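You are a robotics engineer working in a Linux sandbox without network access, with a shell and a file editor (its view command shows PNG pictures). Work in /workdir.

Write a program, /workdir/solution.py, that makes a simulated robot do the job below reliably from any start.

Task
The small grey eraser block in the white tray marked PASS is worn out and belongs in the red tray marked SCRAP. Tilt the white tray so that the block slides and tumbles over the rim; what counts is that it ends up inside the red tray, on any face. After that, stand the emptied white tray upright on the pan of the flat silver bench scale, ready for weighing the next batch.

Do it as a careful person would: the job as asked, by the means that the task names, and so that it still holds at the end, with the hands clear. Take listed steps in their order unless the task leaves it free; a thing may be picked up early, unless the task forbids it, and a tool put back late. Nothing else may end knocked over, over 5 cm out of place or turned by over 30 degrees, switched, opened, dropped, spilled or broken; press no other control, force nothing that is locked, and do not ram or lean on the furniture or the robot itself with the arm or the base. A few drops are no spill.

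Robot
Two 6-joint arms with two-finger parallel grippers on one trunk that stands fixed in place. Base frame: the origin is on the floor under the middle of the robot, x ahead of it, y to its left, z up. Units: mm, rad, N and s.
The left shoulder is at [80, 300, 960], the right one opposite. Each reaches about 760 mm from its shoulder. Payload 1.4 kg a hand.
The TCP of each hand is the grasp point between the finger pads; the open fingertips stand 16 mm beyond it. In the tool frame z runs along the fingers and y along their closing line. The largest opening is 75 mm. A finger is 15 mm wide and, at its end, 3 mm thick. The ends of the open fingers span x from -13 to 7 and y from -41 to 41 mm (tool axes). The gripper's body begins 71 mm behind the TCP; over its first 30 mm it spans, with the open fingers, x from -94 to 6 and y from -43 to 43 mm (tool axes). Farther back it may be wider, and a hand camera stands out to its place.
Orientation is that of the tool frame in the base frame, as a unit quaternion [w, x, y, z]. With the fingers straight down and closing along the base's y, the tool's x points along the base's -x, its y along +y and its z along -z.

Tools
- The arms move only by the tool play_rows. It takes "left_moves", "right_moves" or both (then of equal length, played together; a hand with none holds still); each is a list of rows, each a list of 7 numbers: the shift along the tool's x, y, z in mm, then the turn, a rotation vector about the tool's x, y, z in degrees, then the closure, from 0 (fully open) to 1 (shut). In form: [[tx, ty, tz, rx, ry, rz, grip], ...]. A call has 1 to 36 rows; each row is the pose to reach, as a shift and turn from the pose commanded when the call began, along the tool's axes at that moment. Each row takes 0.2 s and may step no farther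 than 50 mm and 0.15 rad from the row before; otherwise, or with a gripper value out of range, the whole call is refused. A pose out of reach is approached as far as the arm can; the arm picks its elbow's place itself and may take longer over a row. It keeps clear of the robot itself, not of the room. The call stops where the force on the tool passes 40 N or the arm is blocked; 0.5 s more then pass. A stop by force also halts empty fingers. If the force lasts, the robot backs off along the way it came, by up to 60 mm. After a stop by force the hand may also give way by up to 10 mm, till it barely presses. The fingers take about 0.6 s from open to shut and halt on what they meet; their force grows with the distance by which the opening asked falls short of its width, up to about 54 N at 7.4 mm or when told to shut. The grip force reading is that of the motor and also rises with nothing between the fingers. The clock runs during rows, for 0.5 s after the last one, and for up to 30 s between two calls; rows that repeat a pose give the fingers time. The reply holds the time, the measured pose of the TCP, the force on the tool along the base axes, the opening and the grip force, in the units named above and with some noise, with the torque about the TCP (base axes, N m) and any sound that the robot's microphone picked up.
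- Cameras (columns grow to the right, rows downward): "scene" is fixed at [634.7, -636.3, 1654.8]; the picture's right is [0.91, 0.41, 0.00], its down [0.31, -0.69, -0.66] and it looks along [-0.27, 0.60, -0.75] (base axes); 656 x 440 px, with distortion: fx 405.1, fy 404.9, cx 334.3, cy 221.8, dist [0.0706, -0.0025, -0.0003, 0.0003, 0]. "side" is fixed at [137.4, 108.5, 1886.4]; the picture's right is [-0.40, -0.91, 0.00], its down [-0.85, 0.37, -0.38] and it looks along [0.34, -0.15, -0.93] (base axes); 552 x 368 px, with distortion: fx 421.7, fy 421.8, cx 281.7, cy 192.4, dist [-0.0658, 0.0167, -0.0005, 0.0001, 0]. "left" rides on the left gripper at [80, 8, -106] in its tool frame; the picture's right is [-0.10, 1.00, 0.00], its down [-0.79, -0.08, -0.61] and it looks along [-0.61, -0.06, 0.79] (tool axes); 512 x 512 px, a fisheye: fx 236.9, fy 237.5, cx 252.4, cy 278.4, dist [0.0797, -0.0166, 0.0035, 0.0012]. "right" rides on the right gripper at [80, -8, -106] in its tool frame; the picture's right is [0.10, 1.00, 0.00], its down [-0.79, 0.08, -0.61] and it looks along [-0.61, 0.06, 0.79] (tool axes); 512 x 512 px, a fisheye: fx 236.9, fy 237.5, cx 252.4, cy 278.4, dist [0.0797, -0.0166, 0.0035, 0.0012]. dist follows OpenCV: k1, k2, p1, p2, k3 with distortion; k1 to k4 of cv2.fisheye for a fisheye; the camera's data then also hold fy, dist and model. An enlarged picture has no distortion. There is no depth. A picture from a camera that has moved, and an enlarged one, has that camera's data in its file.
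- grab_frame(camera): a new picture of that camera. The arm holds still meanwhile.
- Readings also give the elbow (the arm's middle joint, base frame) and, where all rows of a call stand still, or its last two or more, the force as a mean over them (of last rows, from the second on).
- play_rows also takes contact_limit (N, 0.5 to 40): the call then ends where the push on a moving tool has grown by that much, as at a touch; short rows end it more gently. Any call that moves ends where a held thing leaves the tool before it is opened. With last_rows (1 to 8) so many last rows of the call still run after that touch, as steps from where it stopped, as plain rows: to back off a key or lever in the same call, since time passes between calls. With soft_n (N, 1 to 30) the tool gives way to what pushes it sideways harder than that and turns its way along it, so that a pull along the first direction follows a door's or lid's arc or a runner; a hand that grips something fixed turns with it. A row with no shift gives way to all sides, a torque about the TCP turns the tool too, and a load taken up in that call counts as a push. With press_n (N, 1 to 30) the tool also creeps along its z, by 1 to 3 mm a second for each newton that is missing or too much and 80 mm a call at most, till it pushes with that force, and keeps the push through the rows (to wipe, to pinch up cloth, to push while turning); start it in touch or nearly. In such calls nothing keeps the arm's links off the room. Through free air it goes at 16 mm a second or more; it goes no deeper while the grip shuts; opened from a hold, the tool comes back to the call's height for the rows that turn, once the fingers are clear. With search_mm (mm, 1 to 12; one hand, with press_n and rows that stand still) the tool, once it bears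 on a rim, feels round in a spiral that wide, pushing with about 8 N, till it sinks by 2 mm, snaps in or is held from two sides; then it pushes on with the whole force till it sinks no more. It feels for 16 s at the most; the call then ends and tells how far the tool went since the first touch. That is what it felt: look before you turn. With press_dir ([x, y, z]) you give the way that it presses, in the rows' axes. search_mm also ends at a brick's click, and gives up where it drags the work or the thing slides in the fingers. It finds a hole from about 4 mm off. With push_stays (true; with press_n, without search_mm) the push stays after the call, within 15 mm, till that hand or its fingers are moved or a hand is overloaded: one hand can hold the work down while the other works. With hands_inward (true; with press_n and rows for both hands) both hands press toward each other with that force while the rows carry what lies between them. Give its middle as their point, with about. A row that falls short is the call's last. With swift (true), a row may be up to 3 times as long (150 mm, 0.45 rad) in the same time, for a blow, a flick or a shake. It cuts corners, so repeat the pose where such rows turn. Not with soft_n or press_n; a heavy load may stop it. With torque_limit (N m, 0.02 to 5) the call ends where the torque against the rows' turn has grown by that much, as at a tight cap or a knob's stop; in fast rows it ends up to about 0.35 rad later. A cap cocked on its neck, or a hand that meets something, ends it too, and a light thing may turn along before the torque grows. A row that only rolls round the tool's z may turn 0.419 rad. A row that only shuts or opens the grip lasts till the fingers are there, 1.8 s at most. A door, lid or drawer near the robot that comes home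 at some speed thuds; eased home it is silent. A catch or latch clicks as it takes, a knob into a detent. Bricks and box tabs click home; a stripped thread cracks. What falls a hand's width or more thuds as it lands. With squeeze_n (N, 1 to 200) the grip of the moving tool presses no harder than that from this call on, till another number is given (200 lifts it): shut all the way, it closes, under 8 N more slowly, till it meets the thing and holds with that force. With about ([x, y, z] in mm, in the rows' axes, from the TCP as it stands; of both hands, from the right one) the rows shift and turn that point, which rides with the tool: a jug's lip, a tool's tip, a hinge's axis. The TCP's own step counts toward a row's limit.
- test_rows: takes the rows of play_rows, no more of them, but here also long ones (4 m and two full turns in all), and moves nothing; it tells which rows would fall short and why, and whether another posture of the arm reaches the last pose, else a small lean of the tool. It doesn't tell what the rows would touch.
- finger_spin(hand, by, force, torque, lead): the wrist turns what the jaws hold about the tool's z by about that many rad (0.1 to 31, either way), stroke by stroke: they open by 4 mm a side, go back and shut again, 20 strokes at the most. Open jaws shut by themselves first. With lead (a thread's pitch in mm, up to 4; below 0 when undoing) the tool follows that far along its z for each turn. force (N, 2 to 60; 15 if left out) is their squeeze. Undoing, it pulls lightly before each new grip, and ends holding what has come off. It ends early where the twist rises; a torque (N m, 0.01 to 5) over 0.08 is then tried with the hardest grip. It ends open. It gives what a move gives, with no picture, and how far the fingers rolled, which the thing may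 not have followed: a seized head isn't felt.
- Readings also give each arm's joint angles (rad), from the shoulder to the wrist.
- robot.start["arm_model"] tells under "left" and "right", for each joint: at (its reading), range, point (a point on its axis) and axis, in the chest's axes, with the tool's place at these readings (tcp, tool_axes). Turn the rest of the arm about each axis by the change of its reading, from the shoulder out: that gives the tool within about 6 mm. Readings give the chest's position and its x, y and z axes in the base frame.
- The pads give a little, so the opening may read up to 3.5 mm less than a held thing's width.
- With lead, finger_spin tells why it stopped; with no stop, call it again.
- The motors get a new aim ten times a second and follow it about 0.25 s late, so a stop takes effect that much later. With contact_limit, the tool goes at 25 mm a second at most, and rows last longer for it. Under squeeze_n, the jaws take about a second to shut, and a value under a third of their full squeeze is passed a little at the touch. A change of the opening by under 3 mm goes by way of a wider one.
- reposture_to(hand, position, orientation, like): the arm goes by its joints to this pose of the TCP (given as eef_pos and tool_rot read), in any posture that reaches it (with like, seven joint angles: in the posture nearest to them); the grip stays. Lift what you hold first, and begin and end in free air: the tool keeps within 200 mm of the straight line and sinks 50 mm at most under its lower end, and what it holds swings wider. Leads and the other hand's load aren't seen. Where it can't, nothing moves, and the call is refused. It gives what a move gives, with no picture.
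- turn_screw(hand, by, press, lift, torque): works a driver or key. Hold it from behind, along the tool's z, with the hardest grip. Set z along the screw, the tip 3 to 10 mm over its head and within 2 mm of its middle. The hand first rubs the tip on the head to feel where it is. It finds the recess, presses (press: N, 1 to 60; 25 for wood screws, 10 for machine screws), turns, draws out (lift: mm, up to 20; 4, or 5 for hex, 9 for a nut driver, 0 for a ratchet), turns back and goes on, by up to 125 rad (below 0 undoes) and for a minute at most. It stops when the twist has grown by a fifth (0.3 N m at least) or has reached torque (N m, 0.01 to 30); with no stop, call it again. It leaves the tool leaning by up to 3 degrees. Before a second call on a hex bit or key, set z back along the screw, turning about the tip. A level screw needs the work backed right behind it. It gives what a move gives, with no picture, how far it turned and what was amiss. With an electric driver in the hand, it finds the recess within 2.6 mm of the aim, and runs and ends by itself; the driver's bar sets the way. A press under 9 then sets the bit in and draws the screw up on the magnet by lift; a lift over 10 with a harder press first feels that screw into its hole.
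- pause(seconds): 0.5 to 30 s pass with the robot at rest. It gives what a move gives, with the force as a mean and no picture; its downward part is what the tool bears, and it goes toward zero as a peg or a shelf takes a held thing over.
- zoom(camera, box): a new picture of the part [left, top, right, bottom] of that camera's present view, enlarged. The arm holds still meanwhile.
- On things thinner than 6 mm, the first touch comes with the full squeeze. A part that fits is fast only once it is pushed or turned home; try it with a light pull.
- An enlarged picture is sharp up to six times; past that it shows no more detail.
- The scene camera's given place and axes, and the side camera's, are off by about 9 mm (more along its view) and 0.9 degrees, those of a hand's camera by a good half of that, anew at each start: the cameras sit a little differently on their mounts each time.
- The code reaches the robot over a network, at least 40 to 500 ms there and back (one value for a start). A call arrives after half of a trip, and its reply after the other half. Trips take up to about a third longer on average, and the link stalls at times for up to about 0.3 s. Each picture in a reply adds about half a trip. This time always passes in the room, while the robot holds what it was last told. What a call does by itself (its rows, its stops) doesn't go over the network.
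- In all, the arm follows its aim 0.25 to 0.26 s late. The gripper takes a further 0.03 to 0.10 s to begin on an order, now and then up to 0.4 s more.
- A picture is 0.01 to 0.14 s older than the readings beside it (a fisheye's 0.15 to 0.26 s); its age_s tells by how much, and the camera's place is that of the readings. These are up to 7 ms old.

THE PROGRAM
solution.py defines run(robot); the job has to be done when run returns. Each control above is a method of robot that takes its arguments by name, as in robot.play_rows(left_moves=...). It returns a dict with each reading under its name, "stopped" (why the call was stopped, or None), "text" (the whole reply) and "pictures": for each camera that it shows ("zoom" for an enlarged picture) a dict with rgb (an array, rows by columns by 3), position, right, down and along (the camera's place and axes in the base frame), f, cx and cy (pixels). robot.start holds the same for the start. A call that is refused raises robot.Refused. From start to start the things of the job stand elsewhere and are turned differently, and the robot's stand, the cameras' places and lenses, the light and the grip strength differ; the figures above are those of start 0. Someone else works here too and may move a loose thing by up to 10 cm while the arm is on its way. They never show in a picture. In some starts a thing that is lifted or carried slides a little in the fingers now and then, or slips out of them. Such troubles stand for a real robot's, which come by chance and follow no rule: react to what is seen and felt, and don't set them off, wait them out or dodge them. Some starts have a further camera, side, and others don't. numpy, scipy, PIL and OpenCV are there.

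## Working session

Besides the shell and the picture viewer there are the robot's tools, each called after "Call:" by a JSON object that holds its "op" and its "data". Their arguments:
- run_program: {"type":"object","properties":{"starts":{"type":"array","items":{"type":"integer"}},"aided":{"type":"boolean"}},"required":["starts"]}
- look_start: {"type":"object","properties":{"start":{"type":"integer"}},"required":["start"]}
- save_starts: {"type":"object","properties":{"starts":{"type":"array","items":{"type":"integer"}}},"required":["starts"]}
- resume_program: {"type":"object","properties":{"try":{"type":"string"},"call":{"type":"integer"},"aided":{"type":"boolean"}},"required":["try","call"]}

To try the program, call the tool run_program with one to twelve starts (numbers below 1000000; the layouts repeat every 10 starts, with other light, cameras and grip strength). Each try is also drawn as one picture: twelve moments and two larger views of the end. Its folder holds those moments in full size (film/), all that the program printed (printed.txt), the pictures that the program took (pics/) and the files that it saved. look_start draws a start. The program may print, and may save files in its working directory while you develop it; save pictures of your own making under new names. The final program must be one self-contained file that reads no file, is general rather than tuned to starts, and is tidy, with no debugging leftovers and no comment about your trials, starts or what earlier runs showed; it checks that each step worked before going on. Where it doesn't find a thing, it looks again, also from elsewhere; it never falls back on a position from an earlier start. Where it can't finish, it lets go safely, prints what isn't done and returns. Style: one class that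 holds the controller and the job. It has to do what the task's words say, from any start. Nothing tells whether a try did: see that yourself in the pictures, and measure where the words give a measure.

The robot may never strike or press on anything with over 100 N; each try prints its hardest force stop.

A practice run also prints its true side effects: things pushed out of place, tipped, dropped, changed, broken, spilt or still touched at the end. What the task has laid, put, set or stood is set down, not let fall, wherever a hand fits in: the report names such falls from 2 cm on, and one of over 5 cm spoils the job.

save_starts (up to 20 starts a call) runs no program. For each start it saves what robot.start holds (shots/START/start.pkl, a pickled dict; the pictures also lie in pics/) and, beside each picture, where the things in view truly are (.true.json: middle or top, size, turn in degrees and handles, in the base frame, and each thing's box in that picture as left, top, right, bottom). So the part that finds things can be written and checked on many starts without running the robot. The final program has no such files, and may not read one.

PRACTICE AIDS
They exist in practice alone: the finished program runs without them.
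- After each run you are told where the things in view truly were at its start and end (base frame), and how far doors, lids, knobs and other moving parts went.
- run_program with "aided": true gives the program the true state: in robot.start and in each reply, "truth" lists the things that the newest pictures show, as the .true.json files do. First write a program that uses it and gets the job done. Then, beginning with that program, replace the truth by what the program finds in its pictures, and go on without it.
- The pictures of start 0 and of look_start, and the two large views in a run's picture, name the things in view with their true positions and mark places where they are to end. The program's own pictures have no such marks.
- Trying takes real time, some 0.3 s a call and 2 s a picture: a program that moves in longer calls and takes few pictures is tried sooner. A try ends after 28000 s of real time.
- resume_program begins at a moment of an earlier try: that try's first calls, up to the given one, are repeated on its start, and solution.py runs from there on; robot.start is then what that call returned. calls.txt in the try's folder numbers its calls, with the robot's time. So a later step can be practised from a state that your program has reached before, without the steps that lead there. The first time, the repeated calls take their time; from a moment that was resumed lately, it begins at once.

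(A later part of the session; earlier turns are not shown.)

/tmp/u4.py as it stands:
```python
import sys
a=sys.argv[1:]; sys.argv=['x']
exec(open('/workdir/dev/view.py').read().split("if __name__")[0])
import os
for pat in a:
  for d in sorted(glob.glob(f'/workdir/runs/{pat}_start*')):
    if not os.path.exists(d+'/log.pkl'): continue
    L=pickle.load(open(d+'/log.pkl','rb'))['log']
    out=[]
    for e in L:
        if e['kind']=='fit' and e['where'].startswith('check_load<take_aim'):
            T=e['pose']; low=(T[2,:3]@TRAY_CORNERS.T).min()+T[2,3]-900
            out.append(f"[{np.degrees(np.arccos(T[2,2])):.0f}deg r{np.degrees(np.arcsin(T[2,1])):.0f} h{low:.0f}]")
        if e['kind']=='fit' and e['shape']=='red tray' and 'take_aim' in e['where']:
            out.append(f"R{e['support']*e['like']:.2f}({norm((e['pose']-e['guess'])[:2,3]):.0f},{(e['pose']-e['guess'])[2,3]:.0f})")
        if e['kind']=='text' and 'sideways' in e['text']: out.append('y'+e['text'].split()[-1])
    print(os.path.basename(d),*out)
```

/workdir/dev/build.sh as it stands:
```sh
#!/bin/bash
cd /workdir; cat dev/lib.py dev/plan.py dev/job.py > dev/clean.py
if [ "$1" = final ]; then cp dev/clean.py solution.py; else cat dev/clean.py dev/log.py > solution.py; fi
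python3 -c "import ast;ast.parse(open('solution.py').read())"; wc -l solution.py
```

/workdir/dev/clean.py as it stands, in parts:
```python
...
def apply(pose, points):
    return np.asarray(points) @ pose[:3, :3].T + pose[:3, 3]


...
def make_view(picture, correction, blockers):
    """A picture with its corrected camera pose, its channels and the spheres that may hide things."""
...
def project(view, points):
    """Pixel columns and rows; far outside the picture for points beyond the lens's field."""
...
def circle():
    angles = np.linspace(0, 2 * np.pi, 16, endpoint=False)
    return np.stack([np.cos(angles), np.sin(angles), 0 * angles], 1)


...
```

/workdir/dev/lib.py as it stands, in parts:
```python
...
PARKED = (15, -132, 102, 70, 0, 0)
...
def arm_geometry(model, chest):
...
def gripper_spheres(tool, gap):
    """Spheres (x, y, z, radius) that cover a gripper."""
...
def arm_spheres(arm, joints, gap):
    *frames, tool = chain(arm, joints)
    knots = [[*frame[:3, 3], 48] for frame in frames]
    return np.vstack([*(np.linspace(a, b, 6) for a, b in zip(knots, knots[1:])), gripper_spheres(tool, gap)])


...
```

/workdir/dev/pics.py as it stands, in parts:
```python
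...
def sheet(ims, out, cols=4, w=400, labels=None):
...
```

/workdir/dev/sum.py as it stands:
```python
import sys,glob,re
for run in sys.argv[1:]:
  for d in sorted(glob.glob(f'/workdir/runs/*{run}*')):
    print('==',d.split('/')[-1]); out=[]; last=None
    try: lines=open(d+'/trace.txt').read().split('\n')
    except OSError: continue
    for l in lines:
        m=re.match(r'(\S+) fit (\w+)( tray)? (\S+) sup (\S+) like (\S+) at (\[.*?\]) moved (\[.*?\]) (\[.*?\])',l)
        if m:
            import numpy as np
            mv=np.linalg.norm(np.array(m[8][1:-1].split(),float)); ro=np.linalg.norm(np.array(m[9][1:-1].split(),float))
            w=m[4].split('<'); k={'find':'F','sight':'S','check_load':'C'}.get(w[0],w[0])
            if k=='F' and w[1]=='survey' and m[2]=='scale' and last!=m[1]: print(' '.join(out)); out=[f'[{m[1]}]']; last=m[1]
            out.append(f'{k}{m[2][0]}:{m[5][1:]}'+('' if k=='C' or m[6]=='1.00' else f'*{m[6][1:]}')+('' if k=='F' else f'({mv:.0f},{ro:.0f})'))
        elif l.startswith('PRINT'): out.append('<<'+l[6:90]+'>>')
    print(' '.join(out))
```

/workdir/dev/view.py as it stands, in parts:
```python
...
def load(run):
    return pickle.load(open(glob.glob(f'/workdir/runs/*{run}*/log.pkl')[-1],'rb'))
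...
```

Call:
{"op": "run_program", "data": {"starts": [102,103,105,106,107,108,110,114,119,124]}}

```text
start 102: the program ran to its end; ended at 179 s after 84 calls; force stops 0; side effects: none; picture: runs/021_start102/film.png
truly, at the start (base frame, mm): deck eraser block middle [500.0, 0.0, 921.0], turned -90.0 degrees; parts tray middle [602.0, -306.0, 917.0], turned -96.0 degrees; parts tray middle [500.0, 0.0, 917.0], turned -90.0 degrees; bench scale pan top [508.0, 230.0, 918.0], turned -90.0 degrees; bench scale tare button middle [404.0, 175.0, 919.0], slid to -0.0 (shut 0.0, open 2.0); bench scale middle [490.0, 230.0, 909.0], turned -90.0 degrees; suction cup middle [660.0, -160.0, 920.0], turned 10.0 degrees; torn suction cup middle [700.0, -230.0, 920.0], turned 10.0 degrees; dust roller middle [710.0, 399.0, 912.0], turned -90.0 degrees; main switch middle [347.0, 699.0, 800.0], turned to 90.0 degrees (shut 0.0, open 90.0)
truly, at the end (base frame, mm): deck eraser block middle [613.0, -317.0, 921.0], turned 108.0 degrees; parts tray middle [602.0, -306.0, 917.0], turned -96.0 degrees; parts tray middle [501.0, 230.0, 935.0], turned -89.0 degrees; bench scale pan top [508.0, 230.0, 918.0], turned -90.0 degrees; bench scale tare button middle [404.0, 175.0, 919.0], slid to -0.0 (shut 0.0, open 2.0); bench scale middle [490.0, 230.0, 909.0], turned -90.0 degrees
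truly, parts that move: bench scale tare button slides from 0 (shut) to 2 (open) mm: -0 at the start, -0 to -0 on the way, -0 at the end; main switch turns from 0 (shut) to 90 (open) degrees: 90 at the start, 90 to 90 on the way, 90 at the end; exposure timer turns from 0 (shut) to 180 (open) degrees: 0 at the start, 0 to 0 on the way, 0 at the end; exposure box start button slides from 0 (shut) to 4 (open) mm: -0 at the start, -0 to -0 on the way, -0 at the end; exposure box lid turns from 0 (shut) to 100 (open) degrees: -0 at the start, -0 to -0 on the way, -0 at the end; dust roller drum turns from 0 (shut) to 360 (open) degrees: -0 at the start, -0 to -0 on the way, -0 at the end; number pad ok key slides from 0 (shut) to 2 (open) mm: -0 at the start, -0 to -0 on the way, -0 at the end
112.1 Trouble: the white tray was moved.
168.3 Done.

start 103: the program ran to its end; ended at 134 s after 70 calls; force stops 0; side effects: none; picture: runs/021_start103/film.png
truly, at the start (base frame, mm): deck eraser block middle [500.0, 0.0, 921.0], turned -90.0 degrees; parts tray middle [486.0, -238.0, 917.0], turned 121.0 degrees; parts tray middle [500.0, 0.0, 917.0], turned -90.0 degrees; bench scale pan top [508.0, 230.0, 918.0], turned -90.0 degrees; bench scale tare button middle [404.0, 175.0, 919.0], slid to -0.0 (shut 0.0, open 2.0); bench scale middle [490.0, 230.0, 909.0], turned -90.0 degrees; suction cup middle [660.0, -160.0, 920.0], turned 10.0 degrees; torn suction cup middle [700.0, -230.0, 920.0], turned 10.0 degrees; dust roller middle [710.0, 399.0, 912.0], turned -90.0 degrees; main switch middle [347.0, 699.0, 800.0], turned to 90.0 degrees (shut 0.0, open 90.0)
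truly, at the end (base frame, mm): deck eraser block middle [491.0, -231.0, 921.0], turned 119.0 degrees; parts tray middle [485.0, -237.0, 917.0], turned 121.0 degrees; parts tray middle [509.0, 229.0, 935.0], turned -91.0 degrees; bench scale pan top [508.0, 230.0, 918.0], turned -90.0 degrees; bench scale tare button middle [404.0, 175.0, 919.0], slid to -0.0 (shut 0.0, open 2.0); bench scale middle [490.0, 230.0, 909.0], turned -90.0 degrees
truly, parts that move: bench scale tare button slides from 0 (shut) to 2 (open) mm: -0 at the start, -0 to -0 on the way, -0 at the end; main switch turns from 0 (shut) to 90 (open) degrees: 90 at the start, 90 to 90 on the way, 90 at the end; exposure timer turns from 0 (shut) to 180 (open) degrees: 0 at the start, 0 to 0 on the way, 0 at the end; dust roller drum turns from 0 (shut) to 360 (open) degrees: -0 at the start, -0 to -0 on the way, -0 at the end; number pad ok key slides from 0 (shut) to 2 (open) mm: -0 at the start, -0 to -0 on the way, -0 at the end; number pad three key slides from 0 (shut) to 2 (open) mm: -0 at the start, -0 to -0 on the way, -0 at the end; number pad clear key slides from 0 (shut) to 2 (open) mm: -0 at the start, -0 to -0 on the way, -0 at the end
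125.8 Done.

start 105: the program ran to its end; ended at 836 s after 450 calls; force stops 0; side effects: none; picture: runs/021_start105/film.png
truly, at the start (base frame, mm): deck eraser block middle [500.0, -100.0, 921.0], turned -90.0 degrees; parts tray middle [484.0, -443.0, 917.0], turned 68.0 degrees; parts tray middle [500.0, -100.0, 917.0], turned -90.0 degrees; bench scale pan top [508.0, 130.0, 918.0], turned -90.0 degrees; bench scale tare button middle [404.0, 75.0, 919.0], slid to -0.0 (shut 0.0, open 2.0); bench scale middle [490.0, 130.0, 909.0], turned -90.0 degrees; main switch middle [347.0, 599.0, 800.0], turned to 90.0 degrees (shut 0.0, open 90.0); suction cup middle [660.0, -260.0, 920.0], turned 10.0 degrees; dust roller middle [710.0, 299.0, 912.0], turned -90.0 degrees; torn suction cup middle [700.0, -330.0, 920.0], turned 10.0 degrees; test coupon middle [680.0, -140.0, 901.0], turned -104.0 degrees; suction cup middle [750.0, -270.0, 920.0], turned 10.0 degrees
truly, at the end (base frame, mm): deck eraser block middle [486.0, -443.0, 921.0], turned 94.0 degrees; parts tray middle [484.0, -443.0, 917.0], turned 68.0 degrees; parts tray middle [534.0, 127.0, 935.0], turned -92.0 degrees; bench scale pan top [508.0, 130.0, 918.0], turned -90.0 degrees; bench scale tare button middle [404.0, 75.0, 919.0], slid to -0.0 (shut 0.0, open 2.0); bench scale middle [490.0, 130.0, 909.0], turned -90.0 degrees; main switch middle [347.0, 599.0, 800.0], turned to 90.0 degrees (shut 0.0, open 90.0); suction cup middle [660.0, -260.0, 920.0], turned 10.0 degrees
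truly, parts that move: bench scale tare button slides from 0 (shut) to 2 (open) mm: -0 at the start, -0 to -0 on the way, -0 at the end; main switch turns from 0 (shut) to 90 (open) degrees: 90 at the start, 90 to 90 on the way, 90 at the end; exposure timer turns from 0 (shut) to 180 (open) degrees: 0 at the start, 0 to 0 on the way, 0 at the end; dust roller drum turns from 0 (shut) to 360 (open) degrees: -0 at the start, -0 to -0 on the way, -0 at the end; number pad ok key slides from 0 (shut) to 2 (open) mm: -0 at the start, -0 to -0 on the way, -0 at the end; number pad clear key slides from 0 (shut) to 2 (open) mm: -0 at the start, -0 to -0 on the way, -0 at the end; number pad three key slides from 0 (shut) to 2 (open) mm: -0 at the start, -0 to -0 on the way, -0 at the end
122.7 Trouble: the white tray was moved.
819.5 Trouble: the left hand did not arrive.
835.8 Not done: the white tray is not on the scale.

start 106: the program ran to its end; ended at 180 s after 79 calls; force stops 0; side effects: none; picture: runs/021_start106/film.png
truly, at the start (base frame, mm): deck eraser block middle [500.0, -100.0, 921.0], turned -90.0 degrees; parts tray middle [439.0, -288.0, 917.0], turned -37.0 degrees; parts tray middle [500.0, -100.0, 917.0], turned -90.0 degrees; bench scale pan top [508.0, 130.0, 918.0], turned -90.0 degrees; bench scale tare button middle [404.0, 75.0, 919.0], slid to -0.0 (shut 0.0, open 2.0); bench scale middle [490.0, 130.0, 909.0], turned -90.0 degrees; main switch middle [347.0, 599.0, 800.0], turned to 90.0 degrees (shut 0.0, open 90.0); dust roller middle [710.0, 299.0, 912.0], turned -90.0 degrees
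truly, at the end (base frame, mm): deck eraser block middle [445.0, -293.0, 921.0], turned 122.0 degrees; parts tray middle [439.0, -290.0, 917.0], turned -37.0 degrees; parts tray middle [506.0, 126.0, 935.0], turned -90.0 degrees; bench scale pan top [508.0, 130.0, 918.0], turned -90.0 degrees; bench scale tare button middle [404.0, 75.0, 919.0], slid to -0.0 (shut 0.0, open 2.0); bench scale middle [490.0, 130.0, 909.0], turned -90.0 degrees; suction cup middle [660.0, -260.0, 920.0], turned 10.0 degrees
truly, parts that move: bench scale tare button slides from 0 (shut) to 2 (open) mm: -0 at the start, -0 to -0 on the way, -0 at the end; main switch turns from 0 (shut) to 90 (open) degrees: 90 at the start, 90 to 90 on the way, 90 at the end; gauge lever turns from 0 (shut) to 70 (open) degrees: -0 at the start, -0 to -0 on the way, -0 at the end; dust roller drum turns from 0 (shut) to 360 (open) degrees: -0 at the start, -0 to -0 on the way, -0 at the end
107.7 Trouble: the white tray was moved.
170.6 Done.

start 107: the program ran to its end; ended at 155 s after 70 calls; force stops 0; side effects: none; picture: runs/021_start107/film.png
truly, at the start (base frame, mm): deck eraser block middle [500.0, -50.0, 921.0], turned -90.0 degrees; parts tray middle [497.0, -381.0, 917.0], turned 126.0 degrees; parts tray middle [500.0, -50.0, 917.0], turned -90.0 degrees; bench scale pan top [508.0, 180.0, 918.0], turned -90.0 degrees; bench scale tare button middle [404.0, 125.0, 919.0], slid to -0.0 (shut 0.0, open 2.0); bench scale middle [490.0, 180.0, 909.0], turned -90.0 degrees; suction cup middle [660.0, -210.0, 920.0], turned 10.0 degrees; main switch middle [347.0, 649.0, 800.0], turned to 90.0 degrees (shut 0.0, open 90.0); torn suction cup middle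 [700.0, -280.0, 920.0], turned 10.0 degrees; dust roller middle [710.0, 349.0, 912.0], turned -90.0 degrees; test coupon middle [680.0, -90.0, 901.0], turned -104.0 degrees; suction cup middle [750.0, -220.0, 920.0], turned 10.0 degrees
truly, at the end (base frame, mm): deck eraser block middle [491.0, -380.0, 921.0], turned 99.0 degrees; parts tray middle [497.0, -380.0, 917.0], turned 126.0 degrees; parts tray middle [511.0, 180.0, 935.0], turned -90.0 degrees; bench scale pan top [508.0, 180.0, 918.0], turned -90.0 degrees; bench scale tare button middle [404.0, 125.0, 919.0], slid to -0.0 (shut 0.0, open 2.0); bench scale middle [490.0, 180.0, 909.0], turned -90.0 degrees; main switch middle [347.0, 649.0, 800.0], turned to 90.0 degrees (shut 0.0, open 90.0); suction cup middle [660.0, -210.0, 920.0], turned 10.0 degrees
truly, parts that move: bench scale tare button slides from 0 (shut) to 2 (open) mm: -0 at the start, -0 to -0 on the way, -0 at the end; main switch turns from 0 (shut) to 90 (open) degrees: 90 at the start, 90 to 90 on the way, 90 at the end; exposure timer turns from 0 (shut) to 180 (open) degrees: 0 at the start, 0 to 0 on the way, 0 at the end; dust roller drum turns from 0 (shut) to 360 (open) degrees: -0 at the start, -0 to -0 on the way, -0 at the end; number pad ok key slides from 0 (shut) to 2 (open) mm: -0 at the start, -0 to -0 on the way, -0 at the end; number pad clear key slides from 0 (shut) to 2 (open) mm: -0 at the start, -0 to -0 on the way, -0 at the end
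145.2 Done.

start 108: the program ran to its end; ended at 195 s after 97 calls; force stops 0; side effects: none; picture: runs/021_start108/film.png
truly, at the start (base frame, mm): deck eraser block middle [500.0, 0.0, 921.0], turned -90.0 degrees; parts tray middle [562.0, -283.0, 917.0], turned 81.0 degrees; parts tray middle [500.0, 0.0, 917.0], turned -90.0 degrees; bench scale pan top [508.0, 230.0, 918.0], turned -90.0 degrees; bench scale tare button middle [404.0, 175.0, 919.0], slid to -0.0 (shut 0.0, open 2.0); bench scale middle [490.0, 230.0, 909.0], turned -90.0 degrees; suction cup middle [660.0, -160.0, 920.0], turned 10.0 degrees; torn suction cup middle [700.0, -230.0, 920.0], turned 10.0 degrees; dust roller middle [710.0, 399.0, 912.0], turned -90.0 degrees; main switch middle [347.0, 699.0, 800.0], turned to 90.0 degrees (shut 0.0, open 90.0)
truly, at the end (base frame, mm): deck eraser block middle [570.0, -284.0, 921.0], turned 113.0 degrees; parts tray middle [562.0, -282.0, 917.0], turned 81.0 degrees; parts tray middle [513.0, 229.0, 935.0], turned -90.0 degrees; bench scale pan top [508.0, 230.0, 918.0], turned -90.0 degrees; bench scale tare button middle [404.0, 175.0, 919.0], slid to -0.0 (shut 0.0, open 2.0); bench scale middle [490.0, 230.0, 909.0], turned -90.0 degrees
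truly, parts that move: bench scale tare button slides from 0 (shut) to 2 (open) mm: -0 at the start, -0 to -0 on the way, -0 at the end; main switch turns from 0 (shut) to 90 (open) degrees: 90 at the start, 90 to 90 on the way, 90 at the end; exposure timer turns from 0 (shut) to 180 (open) degrees: 0 at the start, 0 to 0 on the way, 0 at the end; exposure box start button slides from 0 (shut) to 4 (open) mm: -0 at the start, -0 to -0 on the way, -0 at the end; dust roller drum turns from 0 (shut) to 360 (open) degrees: -0 at the start, -0 to -0 on the way, -0 at the end; number pad ok key slides from 0 (shut) to 2 (open) mm: -0 at the start, -0 to -0 on the way, -0 at the end; number pad clear key slides from 0 (shut) to 2 (open) mm: -0 at the start, -0 to -0 on the way, -0 at the end
104.0 Trouble: the white tray was moved.
136.5 Trouble: the tray has left the fingers.
185.9 Done.

start 110: the program ran to its end; ended at 140 s after 70 calls; force stops 0; side effects: none; picture: runs/021_start110/film.png
truly, at the start (base frame, mm): deck eraser block middle [500.0, 50.0, 921.0], turned -90.0 degrees; parts tray middle [542.0, -292.0, 917.0], turned -110.0 degrees; parts tray middle [500.0, 50.0, 917.0], turned -90.0 degrees; bench scale pan top [508.0, 280.0, 918.0], turned -90.0 degrees; bench scale middle [490.0, 280.0, 909.0], turned -90.0 degrees; suction cup middle [660.0, -110.0, 920.0], turned 10.0 degrees; torn suction cup middle [700.0, -180.0, 920.0], turned 10.0 degrees; dust roller middle [710.0, 449.0, 912.0], turned -90.0 degrees; test coupon middle [710.0, 150.0, 901.0], turned -82.0 degrees
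truly, at the end (base frame, mm): deck eraser block middle [549.0, -297.0, 921.0], turned 109.0 degrees; parts tray middle [544.0, -292.0, 917.0], turned -110.0 degrees; parts tray middle [514.0, 281.0, 935.0], turned -90.0 degrees; bench scale pan top [508.0, 280.0, 918.0], turned -90.0 degrees; bench scale tare button middle [404.0, 225.0, 919.0], slid to -0.0 (shut 0.0, open 2.0); bench scale middle [490.0, 280.0, 909.0], turned -90.0 degrees
truly, parts that move: bench scale tare button slides from 0 (shut) to 2 (open) mm: -0 at the start, -0 to -0 on the way, -0 at the end; exposure timer turns from 0 (shut) to 180 (open) degrees: 0 at the start, 0 to 0 on the way, 0 at the end; exposure box start button slides from 0 (shut) to 4 (open) mm: -0 at the start, -0 to -0 on the way, -0 at the end; dust roller drum turns from 0 (shut) to 360 (open) degrees: -0 at the start, -0 to -0 on the way, -0 at the end; number pad ok key slides from 0 (shut) to 2 (open) mm: -0 at the start, -0 to -0 on the way, -0 at the end; number pad clear key slides from 0 (shut) to 2 (open) mm: -0 at the start, -0 to -0 on the way, -0 at the end
131.9 Done.

start 114: the program ran to its end; ended at 227 s after 98 calls; force stops 0; side effects: none; picture: runs/021_start114/film.png
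truly, at the start (base frame, mm): deck eraser block middle [600.0, 50.0, 921.0], turned -90.0 degrees; parts tray middle [540.0, -259.0, 917.0], turned 83.0 degrees; parts tray middle [600.0, 50.0, 917.0], turned -90.0 degrees; bench scale pan top [608.0, 280.0, 918.0], turned -90.0 degrees; bench scale tare button middle [504.0, 225.0, 919.0], slid to -0.0 (shut 0.0, open 2.0); bench scale middle [590.0, 280.0, 909.0], turned -90.0 degrees; dust roller middle [810.0, 449.0, 912.0], turned -90.0 degrees; test coupon middle [810.0, 150.0, 901.0], turned -82.0 degrees
truly, at the end (base frame, mm): deck eraser block middle [540.0, -261.0, 921.0], turned 117.0 degrees; parts tray middle [541.0, -260.0, 917.0], turned 82.0 degrees; parts tray middle [612.0, 278.0, 935.0], turned -89.0 degrees; bench scale pan top [608.0, 280.0, 918.0], turned -90.0 degrees; bench scale tare button middle [504.0, 225.0, 919.0], slid to -0.0 (shut 0.0, open 2.0); bench scale middle [590.0, 280.0, 909.0], turned -90.0 degrees
truly, parts that move: bench scale tare button slides from 0 (shut) to 2 (open) mm: -0 at the start, -0 to -0 on the way, -0 at the end; dust roller drum turns from 0 (shut) to 360 (open) degrees: -0 at the start, -0 to -0 on the way, -0 at the end; number pad ok key slides from 0 (shut) to 2 (open) mm: -0 at the start, -0 to -0 on the way, -0 at the end; number pad clear key slides from 0 (shut) to 2 (open) mm: -0 at the start, -0 to -0 on the way, -0 at the end
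215.5 Done.

start 119: the program ran to its end; ended at 165 s after 66 calls; force stops 0; side effects: none; picture: runs/021_start119/film.png
truly, at the start (base frame, mm): deck eraser block middle [450.0, 0.0, 921.0], turned -90.0 degrees; parts tray middle [379.0, -252.0, 917.0], turned 25.0 degrees; parts tray middle [450.0, 0.0, 917.0], turned -90.0 degrees; bench scale pan top [458.0, 230.0, 918.0], turned -90.0 degrees; bench scale tare button middle [354.0, 175.0, 919.0], slid to -0.0 (shut 0.0, open 2.0); bench scale middle [440.0, 230.0, 909.0], turned -90.0 degrees; dust roller middle [660.0, 399.0, 912.0], turned -90.0 degrees; test coupon middle [660.0, 100.0, 901.0], turned -82.0 degrees
truly, at the end (base frame, mm): deck eraser block middle [372.0, -254.0, 921.0], turned 132.0 degrees; parts tray middle [378.0, -251.0, 917.0], turned 24.0 degrees; parts tray middle [460.0, 228.0, 935.0], turned -90.0 degrees; bench scale pan top [458.0, 230.0, 918.0], turned -90.0 degrees; bench scale tare button middle [354.0, 175.0, 919.0], slid to -0.0 (shut 0.0, open 2.0); bench scale middle [440.0, 230.0, 909.0], turned -90.0 degrees; dust roller middle [660.0, 399.0, 912.0], turned -90.0 degrees; suction cup middle [610.0, -160.0, 920.0], turned 10.0 degrees; torn suction cup middle [650.0, -230.0, 920.0], turned 10.0 degrees
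truly, parts that move: bench scale tare button slides from 0 (shut) to 2 (open) mm: -0 at the start, -0 to -0 on the way, -0 at the end; main switch turns from 0 (shut) to 90 (open) degrees: 90 at the start, 90 to 90 on the way, 90 at the end; dust roller drum turns from 0 (shut) to 360 (open) degrees: -0 at the start, -0 to -0 on the way, -0 at the end; number pad ok key slides from 0 (shut) to 2 (open) mm: -0 at the start, -0 to -0 on the way, -0 at the end
154.4 Done.

start 124: the program ran to its end; ended at 197 s after 99 calls; force stops 0; side effects: none; picture: runs/021_start124/film.png
truly, at the start (base frame, mm): deck eraser block middle [600.0, 50.0, 921.0], turned -90.0 degrees; parts tray middle [540.0, -259.0, 917.0], turned 83.0 degrees; parts tray middle [600.0, 50.0, 917.0], turned -90.0 degrees; bench scale pan top [608.0, 280.0, 918.0], turned -90.0 degrees; bench scale tare button middle [504.0, 225.0, 919.0], slid to -0.0 (shut 0.0, open 2.0); bench scale middle [590.0, 280.0, 909.0], turned -90.0 degrees; dust roller middle [810.0, 449.0, 912.0], turned -90.0 degrees; test coupon middle [810.0, 150.0, 901.0], turned -82.0 degrees
truly, at the end (base frame, mm): deck eraser block middle [545.0, -258.0, 921.0], turned 114.0 degrees; parts tray middle [540.0, -258.0, 917.0], turned 83.0 degrees; parts tray middle [603.0, 279.0, 935.0], turned -90.0 degrees; bench scale pan top [608.0, 280.0, 918.0], turned -90.0 degrees; bench scale tare button middle [504.0, 225.0, 919.0], slid to -0.0 (shut 0.0, open 2.0); bench scale middle [590.0, 280.0, 909.0], turned -90.0 degrees
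truly, parts that move: bench scale tare button slides from 0 (shut) to 2 (open) mm: -0 at the start, -0 to -0 on the way, -0 at the end; dust roller drum turns from 0 (shut) to 360 (open) degrees: -0 at the start, -0 to -0 on the way, -0 at the end; number pad ok key slides from 0 (shut) to 2 (open) mm: -0 at the start, -0 to -0 on the way, -0 at the end; number pad clear key slides from 0 (shut) to 2 (open) mm: -0 at the start, -0 to -0 on the way, -0 at the end
188.4 Done.
```

```bash
cd /workdir && python3 dev/sum.py 021_start105 | cut -c1-330; tail -1 runs/021_start105/trace.txt | cut -c1-1500; OMP_NUM_THREADS=1 python3 /tmp/u4.py 021
```

```text
== 021_start105
Fr:.78 Fw:.84
[10.0] Fs:.89 Sw:.73(32,1) Sw:.64(3,1) Cw:.55(3,1) Cw:.53(3,2) Sr:.74(3,1) Cw:.53(2,0) Sr:.77(9,1) Cw:.51(1,0) Sr:.87(2,0) Cw:.54(1,2)
[95.5] Fs:.76*.04 Fr:.79 Fw:.83 Fs:.90 Sw:.59(15,2) Sw:.79(92,1) <<Trouble: the white tray was moved.>>
[132.5] Fs:.67*.17 Fs:.71*.03 Fs:.35*.06 Fr:.79 Fw:.48 Fw:.25*.43 Fw:.25*.00 Fw:.20*.07 Fs:.90 Sw:.65(8,1) Sw:.69(2,0) Cw:.61(4,0) Cw:.57(1,0) Ss:.71*.45(12,1) has_moveds:.90(0,0) Cw:.57(1,0)
[192.3] Fs:.58*.06 Fs:.55*.42 Fr:.80 Fw:.65 Fs:.76 Fs:.55*.22 Fs:.55*.13 Sw:.70(37,2) Sw:.71(1,1) Cw:.59(2,0) Cw:.59(1,0) Ss:.82*.45(4,0) has_moveds:.90(0,0) Cw:.59(1,0)
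[248.3] Fs:.56*.36 Fs:.56*.11 Fr:.79 Fw:.64 Fs:.76 Fs:.56*.40 Fs:.56*.11 Sw:.69(39,2) Sw:.70(2,1) Cw:.59(2,0) Cw:.60(0,0) Ss:.81*.45(2,1) has_moveds:.90(0,0) Cw:.60(1,0)
[304.7] Fs:.56*.45 Fs:.62*.47 Fr:.79 Fw:.65 Fs:.76 Fs:.55*.49 Fs:.62*.48 Sw:.63(39,2) Sw:.62(1,1) Cw:.54(2,0) Cw:.53(0,0) Ss:.81*.45(2,0) has_moveds:.90(0,0) Cw:.54(0,0)
[364.1] Fs:.56*.47 Fs:.63*.41 Fr:.79 Fw:.64 Fs:.76 Fs:.55*.40 Fs:.63*.47 Sw:.61(39,1) Sw:.61(1,1) Cw:.52(2,1) Cw:.50(1,0) Ss:.78*.45(2,1) has_moveds:.90(0,0) Cw:.49(2,0)
[422.2] Fs:.57*.08 Fs:.63*.42 Fr:.79 Fw:.65 Fs:.75 Fs:.58*.15 Fs:.63*.42 Sw:.58(39,1) Sw:.54(1,1) Cw:.58(3,0) Cw:.57(0,0) Ss:.71*.45(3,0) has_moveds:.90(0,0) Cw:.55(0,0)
[478.8] Fs:.63*.44 Fs:.64*.46 Fr:.79 Fw:.65 Fs:.77 Fs:.63*.47 Fs:.64*.51 Sw:.57(38,1) Sw:.53(2,1) Cw:.57(5,5) Cw:.57(5,4) Ss:.73*.45(1,0) has_moveds:.90(0,0) Cw:.59(1,0)
[537.0] Fs:.68*.41 Fs:.69*.51 Fr:.79 Fw:.65 Fs:.76 Fs:.69*.48 Fs:.69*.45 Sw:.74(41,1) Sw:.58(1,0) Cw:.43(6,1) Cw:.48(1,0) Ss:.73*.45(5,1) has_moveds:.88*.45(0,0) Cw:.51(0,0)
[595.3] Fs:.61*.59 Fs:.64*.49 Fs:.32*.00 Fr:.79 Fw:.64 Fs:.76 Fs:.61*.47 Fs:.64*.51 Fs:.31*.00 Sw:.63(41,1) Sw:.50(0,1) Cw:.53(6,0) Cw:.56(1,0) Ss:.91*.45(1,0) has_moveds:.88*.45(0,0) Cw:.51(1,1)
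[655.8] Fs:.55*.57 Fs:.56*.03 Fr:.79 Fw:.64 Fs:.80 Fs:.55*.54 Fs:.56*.14 Sw:.64(41,1) Sw:.51(0,1) Cw:.61(7,0) Cw:.63(0,0) Ss:.87*.45(2,1) has_moveds:.86*.45(0,0) Cw:.65(1,0)
[712.1] Fs:.53*.45 Fs:.62*.47 Fr:.79 Fw:.64 Fs:.77 Fs:.52*.51 Fs:.63*.51 Sw:.76(41,1) Sw:.56(0,0) Cw:.41(5,0) Cw:.46(1,1) Ss:.72*.45(9,1) has_moveds:.88*.45(0,0) Cw:.44(1,0)
[768.9] Fs:.54*.45 Fs:.59*.20 Fr:.79 Fw:.64 Fs:.75 Fs:.52*.48 Fs:.58*.03 Sw:.56(35,2) Sw:.59(2,0) Cw:.54(3,1) Cw:.54(0,0) Ss:.59*.45(39,4) has_moveds:.88(0,0) Cw:.56(3,1) <<Trouble: the left hand did not arrive.>> <<Not done: the white tray is not on the scale.>>
offsets [array([-0. ,  1. , -0.7,  1. , -1.5,  1.5]), array([-0. , -0.2, -0.2, -0.2, -0.3,  0.5])] errors {'scene': [array([-21. , -23.6]), array([-22. , -20.7]), array([-31.6, -28.3]), array([-24., -29.])], 'side': [array([  1.4, -10.1]), array([ -1.8, -11.1]), array([ -3.8, -11.7]), array([ -2.8, -11.7]), array([ -3. , -11.9]), array([ -3.3, -14.1]), array([ -3.5, -13. ]), array([  1.8, -12.8]), array([  1.5, -12.4]), array([  3.9, -12.5]), array([ 13.3, -12.4]), array([ 25.2, -34.5])], 'left': [], 'right': []} cpu 307
021_start102 [63deg r-14 h51] y13.0 R0.60(6,-9) [63deg r-22 h71] y13.0 R0.00(0,0) R0.75(0,0) [92deg r-7 h68] y14.0 R0.90(9,-3)
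021_start103 [61deg r-9 h56] y12.0 R0.84(12,3) [61deg r-7 h70] y14.0 R0.00(0,0) R0.80(0,0) [91deg r-0 h70] y14.0 R0.00(9,-2) R0.79(0,0)
021_start105 [63deg r-10 h57] y11.0 R0.74(3,1) [62deg r-10 h65] y11.0 R0.77(9,-3) [90deg r2 h62] y11.0 R0.87(2,0)
021_start106 [62deg r-11 h58] y12.0 R0.82(6,-1) [62deg r-6 h63] y12.0 R0.92(4,-1) [87deg r2 h59] y10.0 R0.87(1,0)
021_start107 [63deg r-11 h56] y5.0 R0.60(10,5) [61deg r-10 h68] y9.0 R0.00(9,-3) R0.57(0,-0) [90deg r0 h70] y9.0 R0.86(20,-5)
021_start108 [63deg r-14 h53] y13.0 R0.75(6,12) [64deg r-14 h61] y15.0 R0.69(9,-3) [90deg r-4 h69] y14.0 R0.87(7,-0)
021_start110 [66deg r-13 h47] y17.0 R0.59(18,14) [65deg r-13 h58] y16.0 R0.88(40,8) [63deg r-15 h73] y12.0 R0.74(5,1) [90deg r1 h69] y9.0 R0.88(12,-2)
021_start114 [66deg r-25 h48] y30.0 R0.72(12,5) [62deg r-15 h68] y33.0 R0.67(11,-2) [90deg r1 h72] y27.0 R0.88(3,-1)
021_start119 [63deg r-15 h56] y13.0 R0.76(11,-5) [61deg r-7 h72] y14.0 R0.70(12,-2) [90deg r0 h72] y14.0 R0.86(2,0)
021_start124 [65deg r-25 h52] y32.0 R0.78(20,6) [62deg r-13 h61] y34.0 R0.00(8,-0) R0.80(0,-0) [90deg r-3 h71] y28.0 R0.87(3,-1)
```

View /workdir/runs/021_start105/film.png

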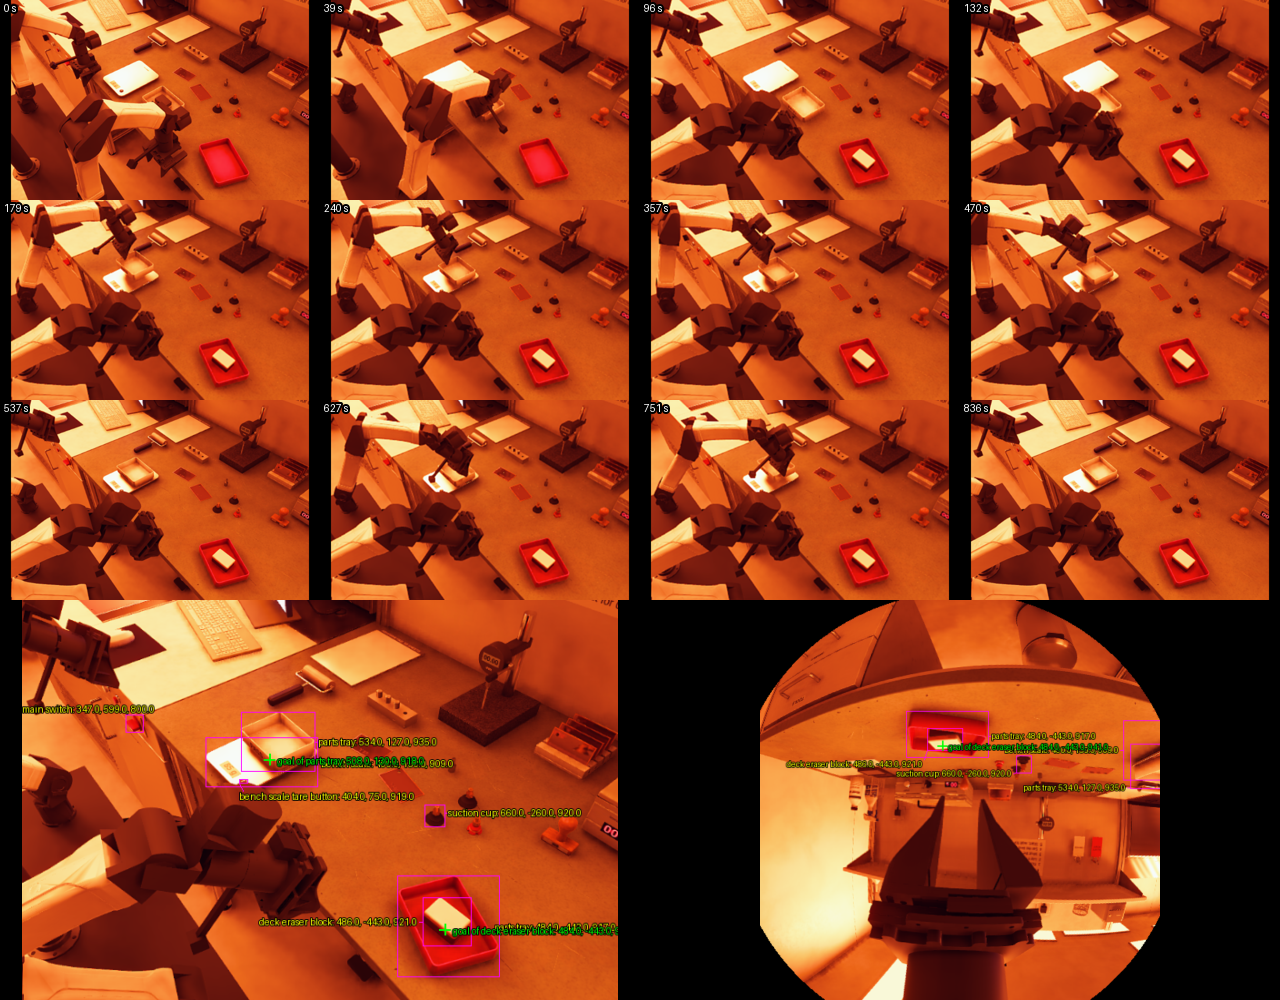

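```bash
cd /workdir && OMP_NUM_THREADS=1 python3 dev/view.py 021_start105 '(scale|white tray) find' 130 250
```

```text
(no output)
```

View /tmp/a.png

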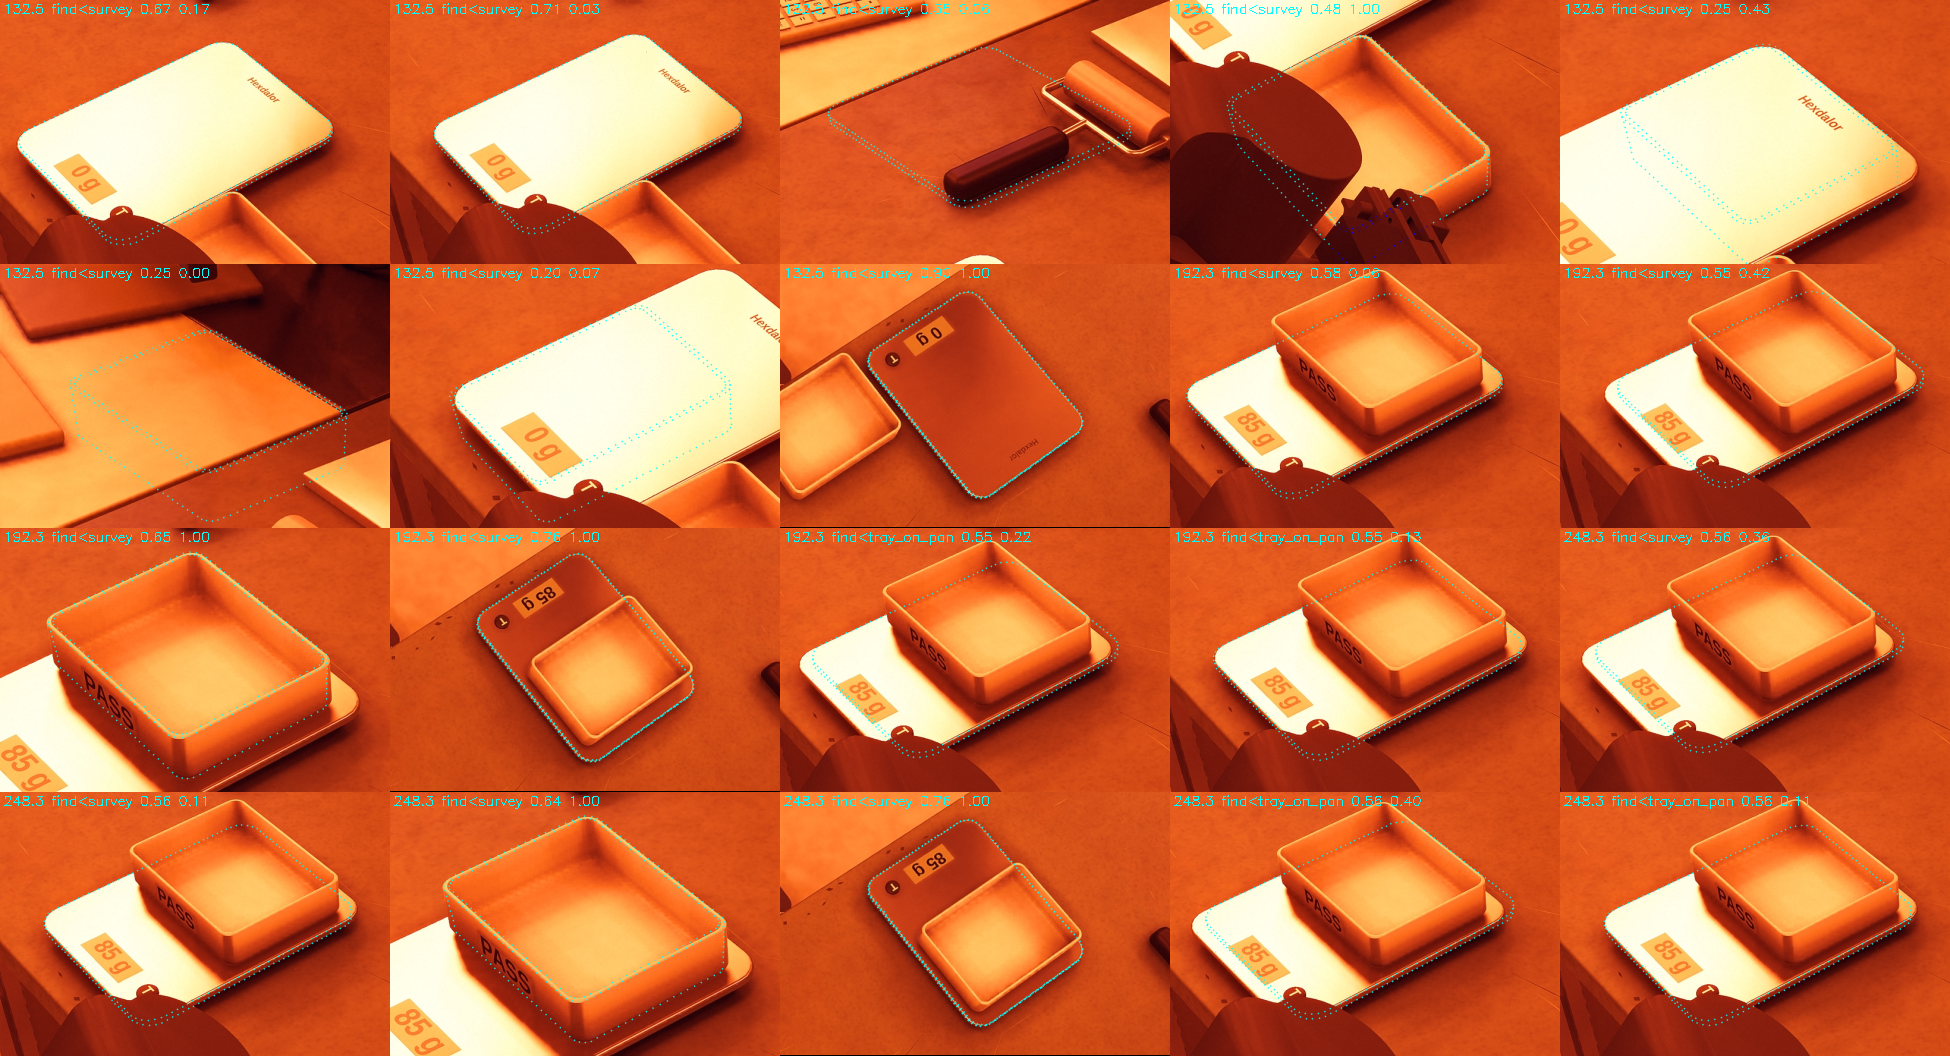

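```bash
cd /workdir && cat > /tmp/v5.py <<'EOF'
import sys
a=sys.argv[1:]; sys.argv=['x']
exec(open('/workdir/dev/view.py').read().split("if __name__")[0])
ims=[];labs=[]
for run in a:
    D=load(run); L=D['log']
    E=[e for e in L if e['kind']=='fit' and e['where'].startswith('find')]
    for cam in ('scene','side'):
        P=[e for e in L if e['kind']=='pic' and e['cam']==cam and not e['zoom']]
        if not P: continue
        p=P[0]; f=[e for e in E if e['t']==p['t']]
        if not f: continue
        v=make_view(p['pic'],np.eye(4),f[0]['view']['blockers'])
        im=cv2.resize(v['rgb'],None,fx=1.5,fy=1.5)
        for c in v['blockers']:
            u=project(v,c[None,:3])[0]; d=apply(inv(v['camera']),c[:3])[2]
            if abs(u[0])<3000: cv2.circle(im,(int(u[0]*1.5),int(u[1]*1.5)),int(1.5*c[3]*v['f']/d),(0,255,255),1)
        ims.append(im); labs.append(run+cam)
sheet(ims,'/tmp/a.png',cols=2,w=900,labels=labs)
EOF
OMP_NUM_THREADS=1 python3 /tmp/v5.py 021_start105 021_start106 021_start107
```

```text
(no output)
```

View /tmp/a.png

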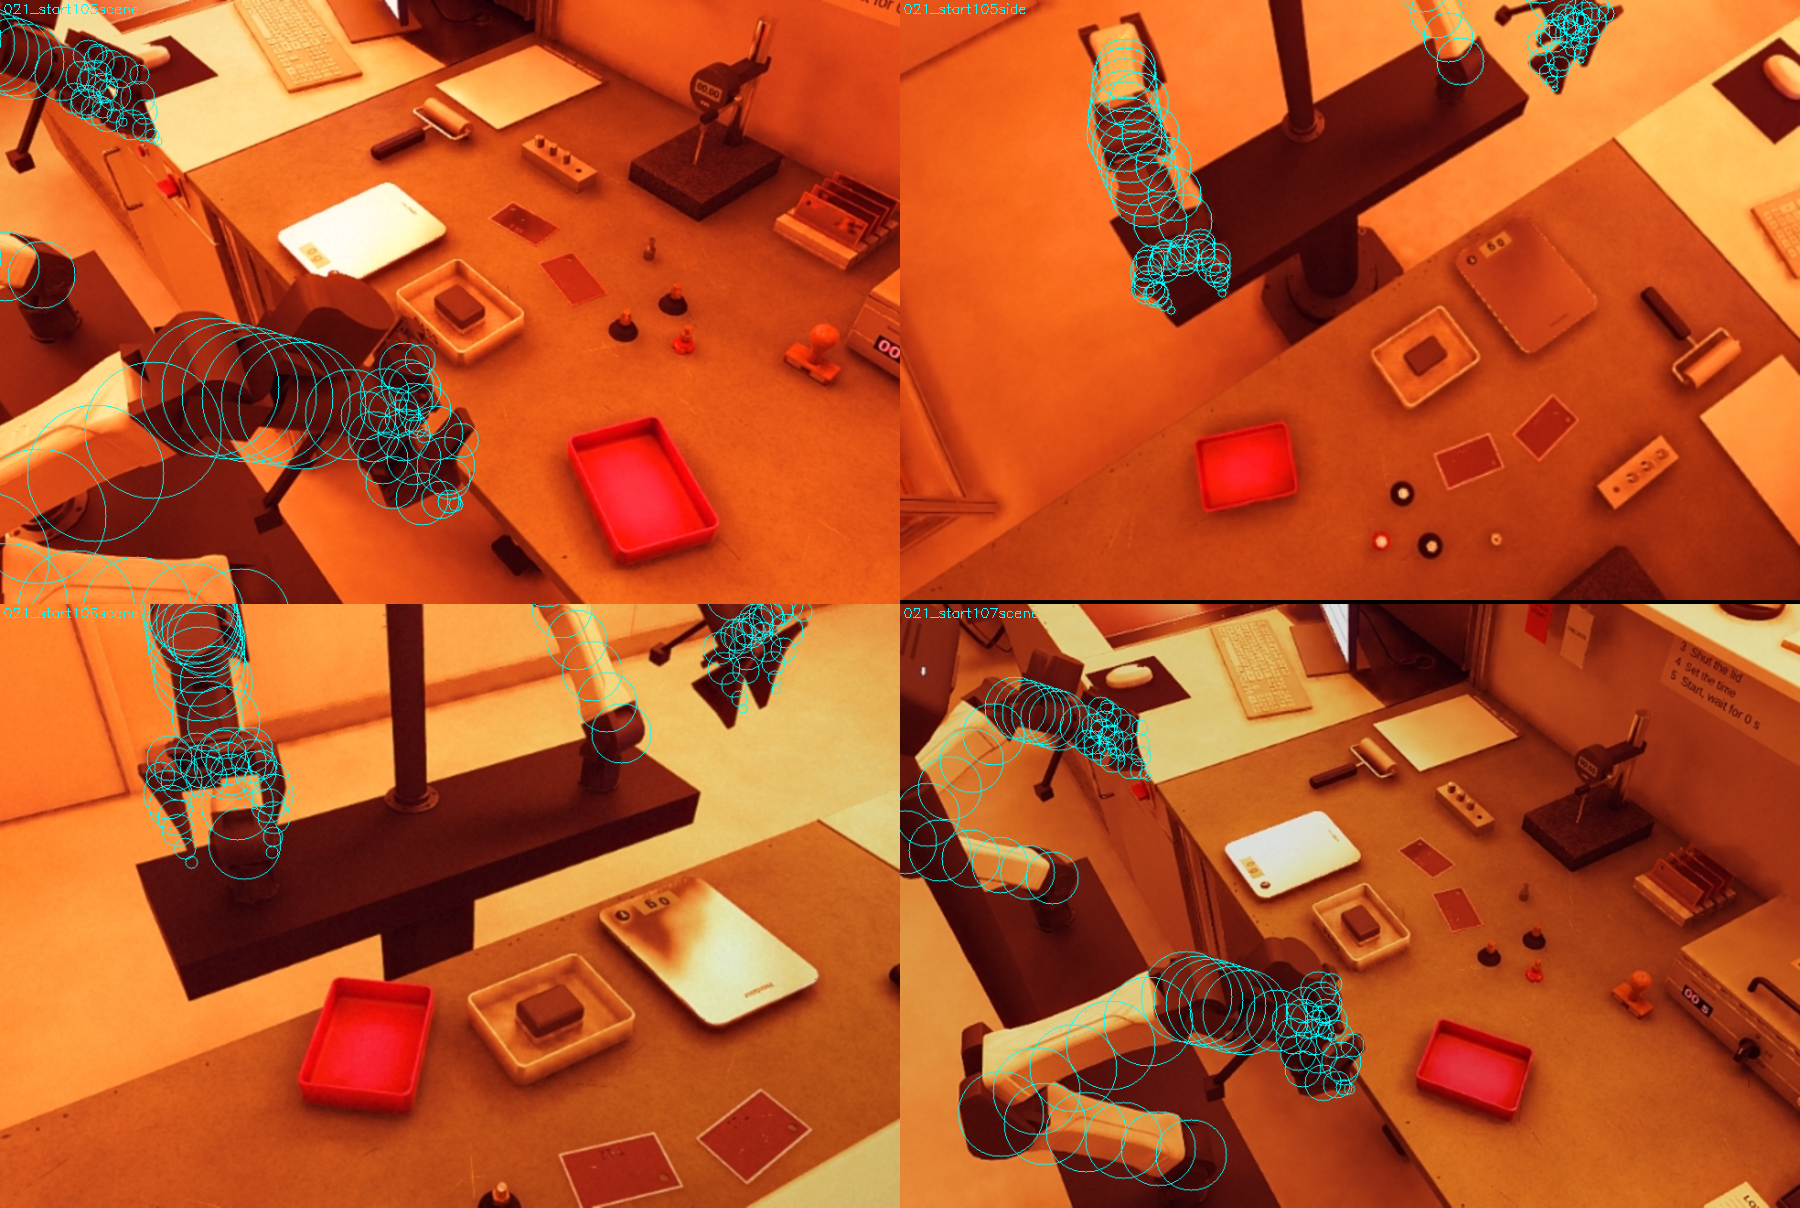

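```bash
cd /workdir && python3 - <<'EOF'
p='dev/lib.py'; s=open(p).read()
old='''    knots = [[*frame[:3, 3], 48] for frame in frames]
    return np.vstack([*(np.linspace(a, b, 6) for a, b in zip(knots, knots[1:])), gripper_spheres(tool, gap)])
'''
new='''    wrist_motor = [*apply(frames[-1], (0, 0, 55)), 44]
    knots = [[*frame[:3, 3], 48] for frame in frames] + [wrist_motor]
    return np.vstack([*(np.linspace(a, b, 6) for a, b in zip(knots, knots[1:])), gripper_spheres(tool, gap)])
'''
assert old in s; open(p,'w').write(s.replace(old,new))
EOF
dev/build.sh; cat > /tmp/v5.py <<'EOF'
import sys
a=sys.argv[1:]; sys.argv=['x']
exec(open('/workdir/dev/view.py').read().split("if __name__")[0])
ims=[];labs=[]
for run in a:
    D=load(run); L=D['log']; st=D['start']
    for cam in ('scene',):
        P=[e for e in L if e['kind']=='pic' and e['cam']==cam and not e['zoom']]
        if not P: continue
        p=P[0]; B=[]
        for h in ('left','right'):
            arm=arm_geometry(st['arm_model'][h],np.array(st['chest position']))
            B.append(arm_spheres(arm,np.multiply(PARKED,[1 if h=='left' else -1,1,1,1,1,1.]),75))
        v=make_view(p['pic'],np.eye(4),np.vstack(B))
        im=cv2.resize(v['rgb'],None,fx=1.5,fy=1.5)
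        for c in v['blockers']:
            u=project(v,c[None,:3])[0]; d=apply(inv(v['camera']),c[:3])[2]
            if abs(u[0])<3000: cv2.circle(im,(int(u[0]*1.5),int(u[1]*1.5)),int(1.5*c[3]*v['f']/d),(0,255,255),1)
        ims.append(im); labs.append(run+cam)
sheet(ims,'/tmp/a.png',cols=3,w=640,labels=labs)
EOF
OMP_NUM_THREADS=1 python3 /tmp/v5.py 021_start105 021_start102 021_start107 021_start103 021_start108 021_start110
```

```text
1100 solution.py
```

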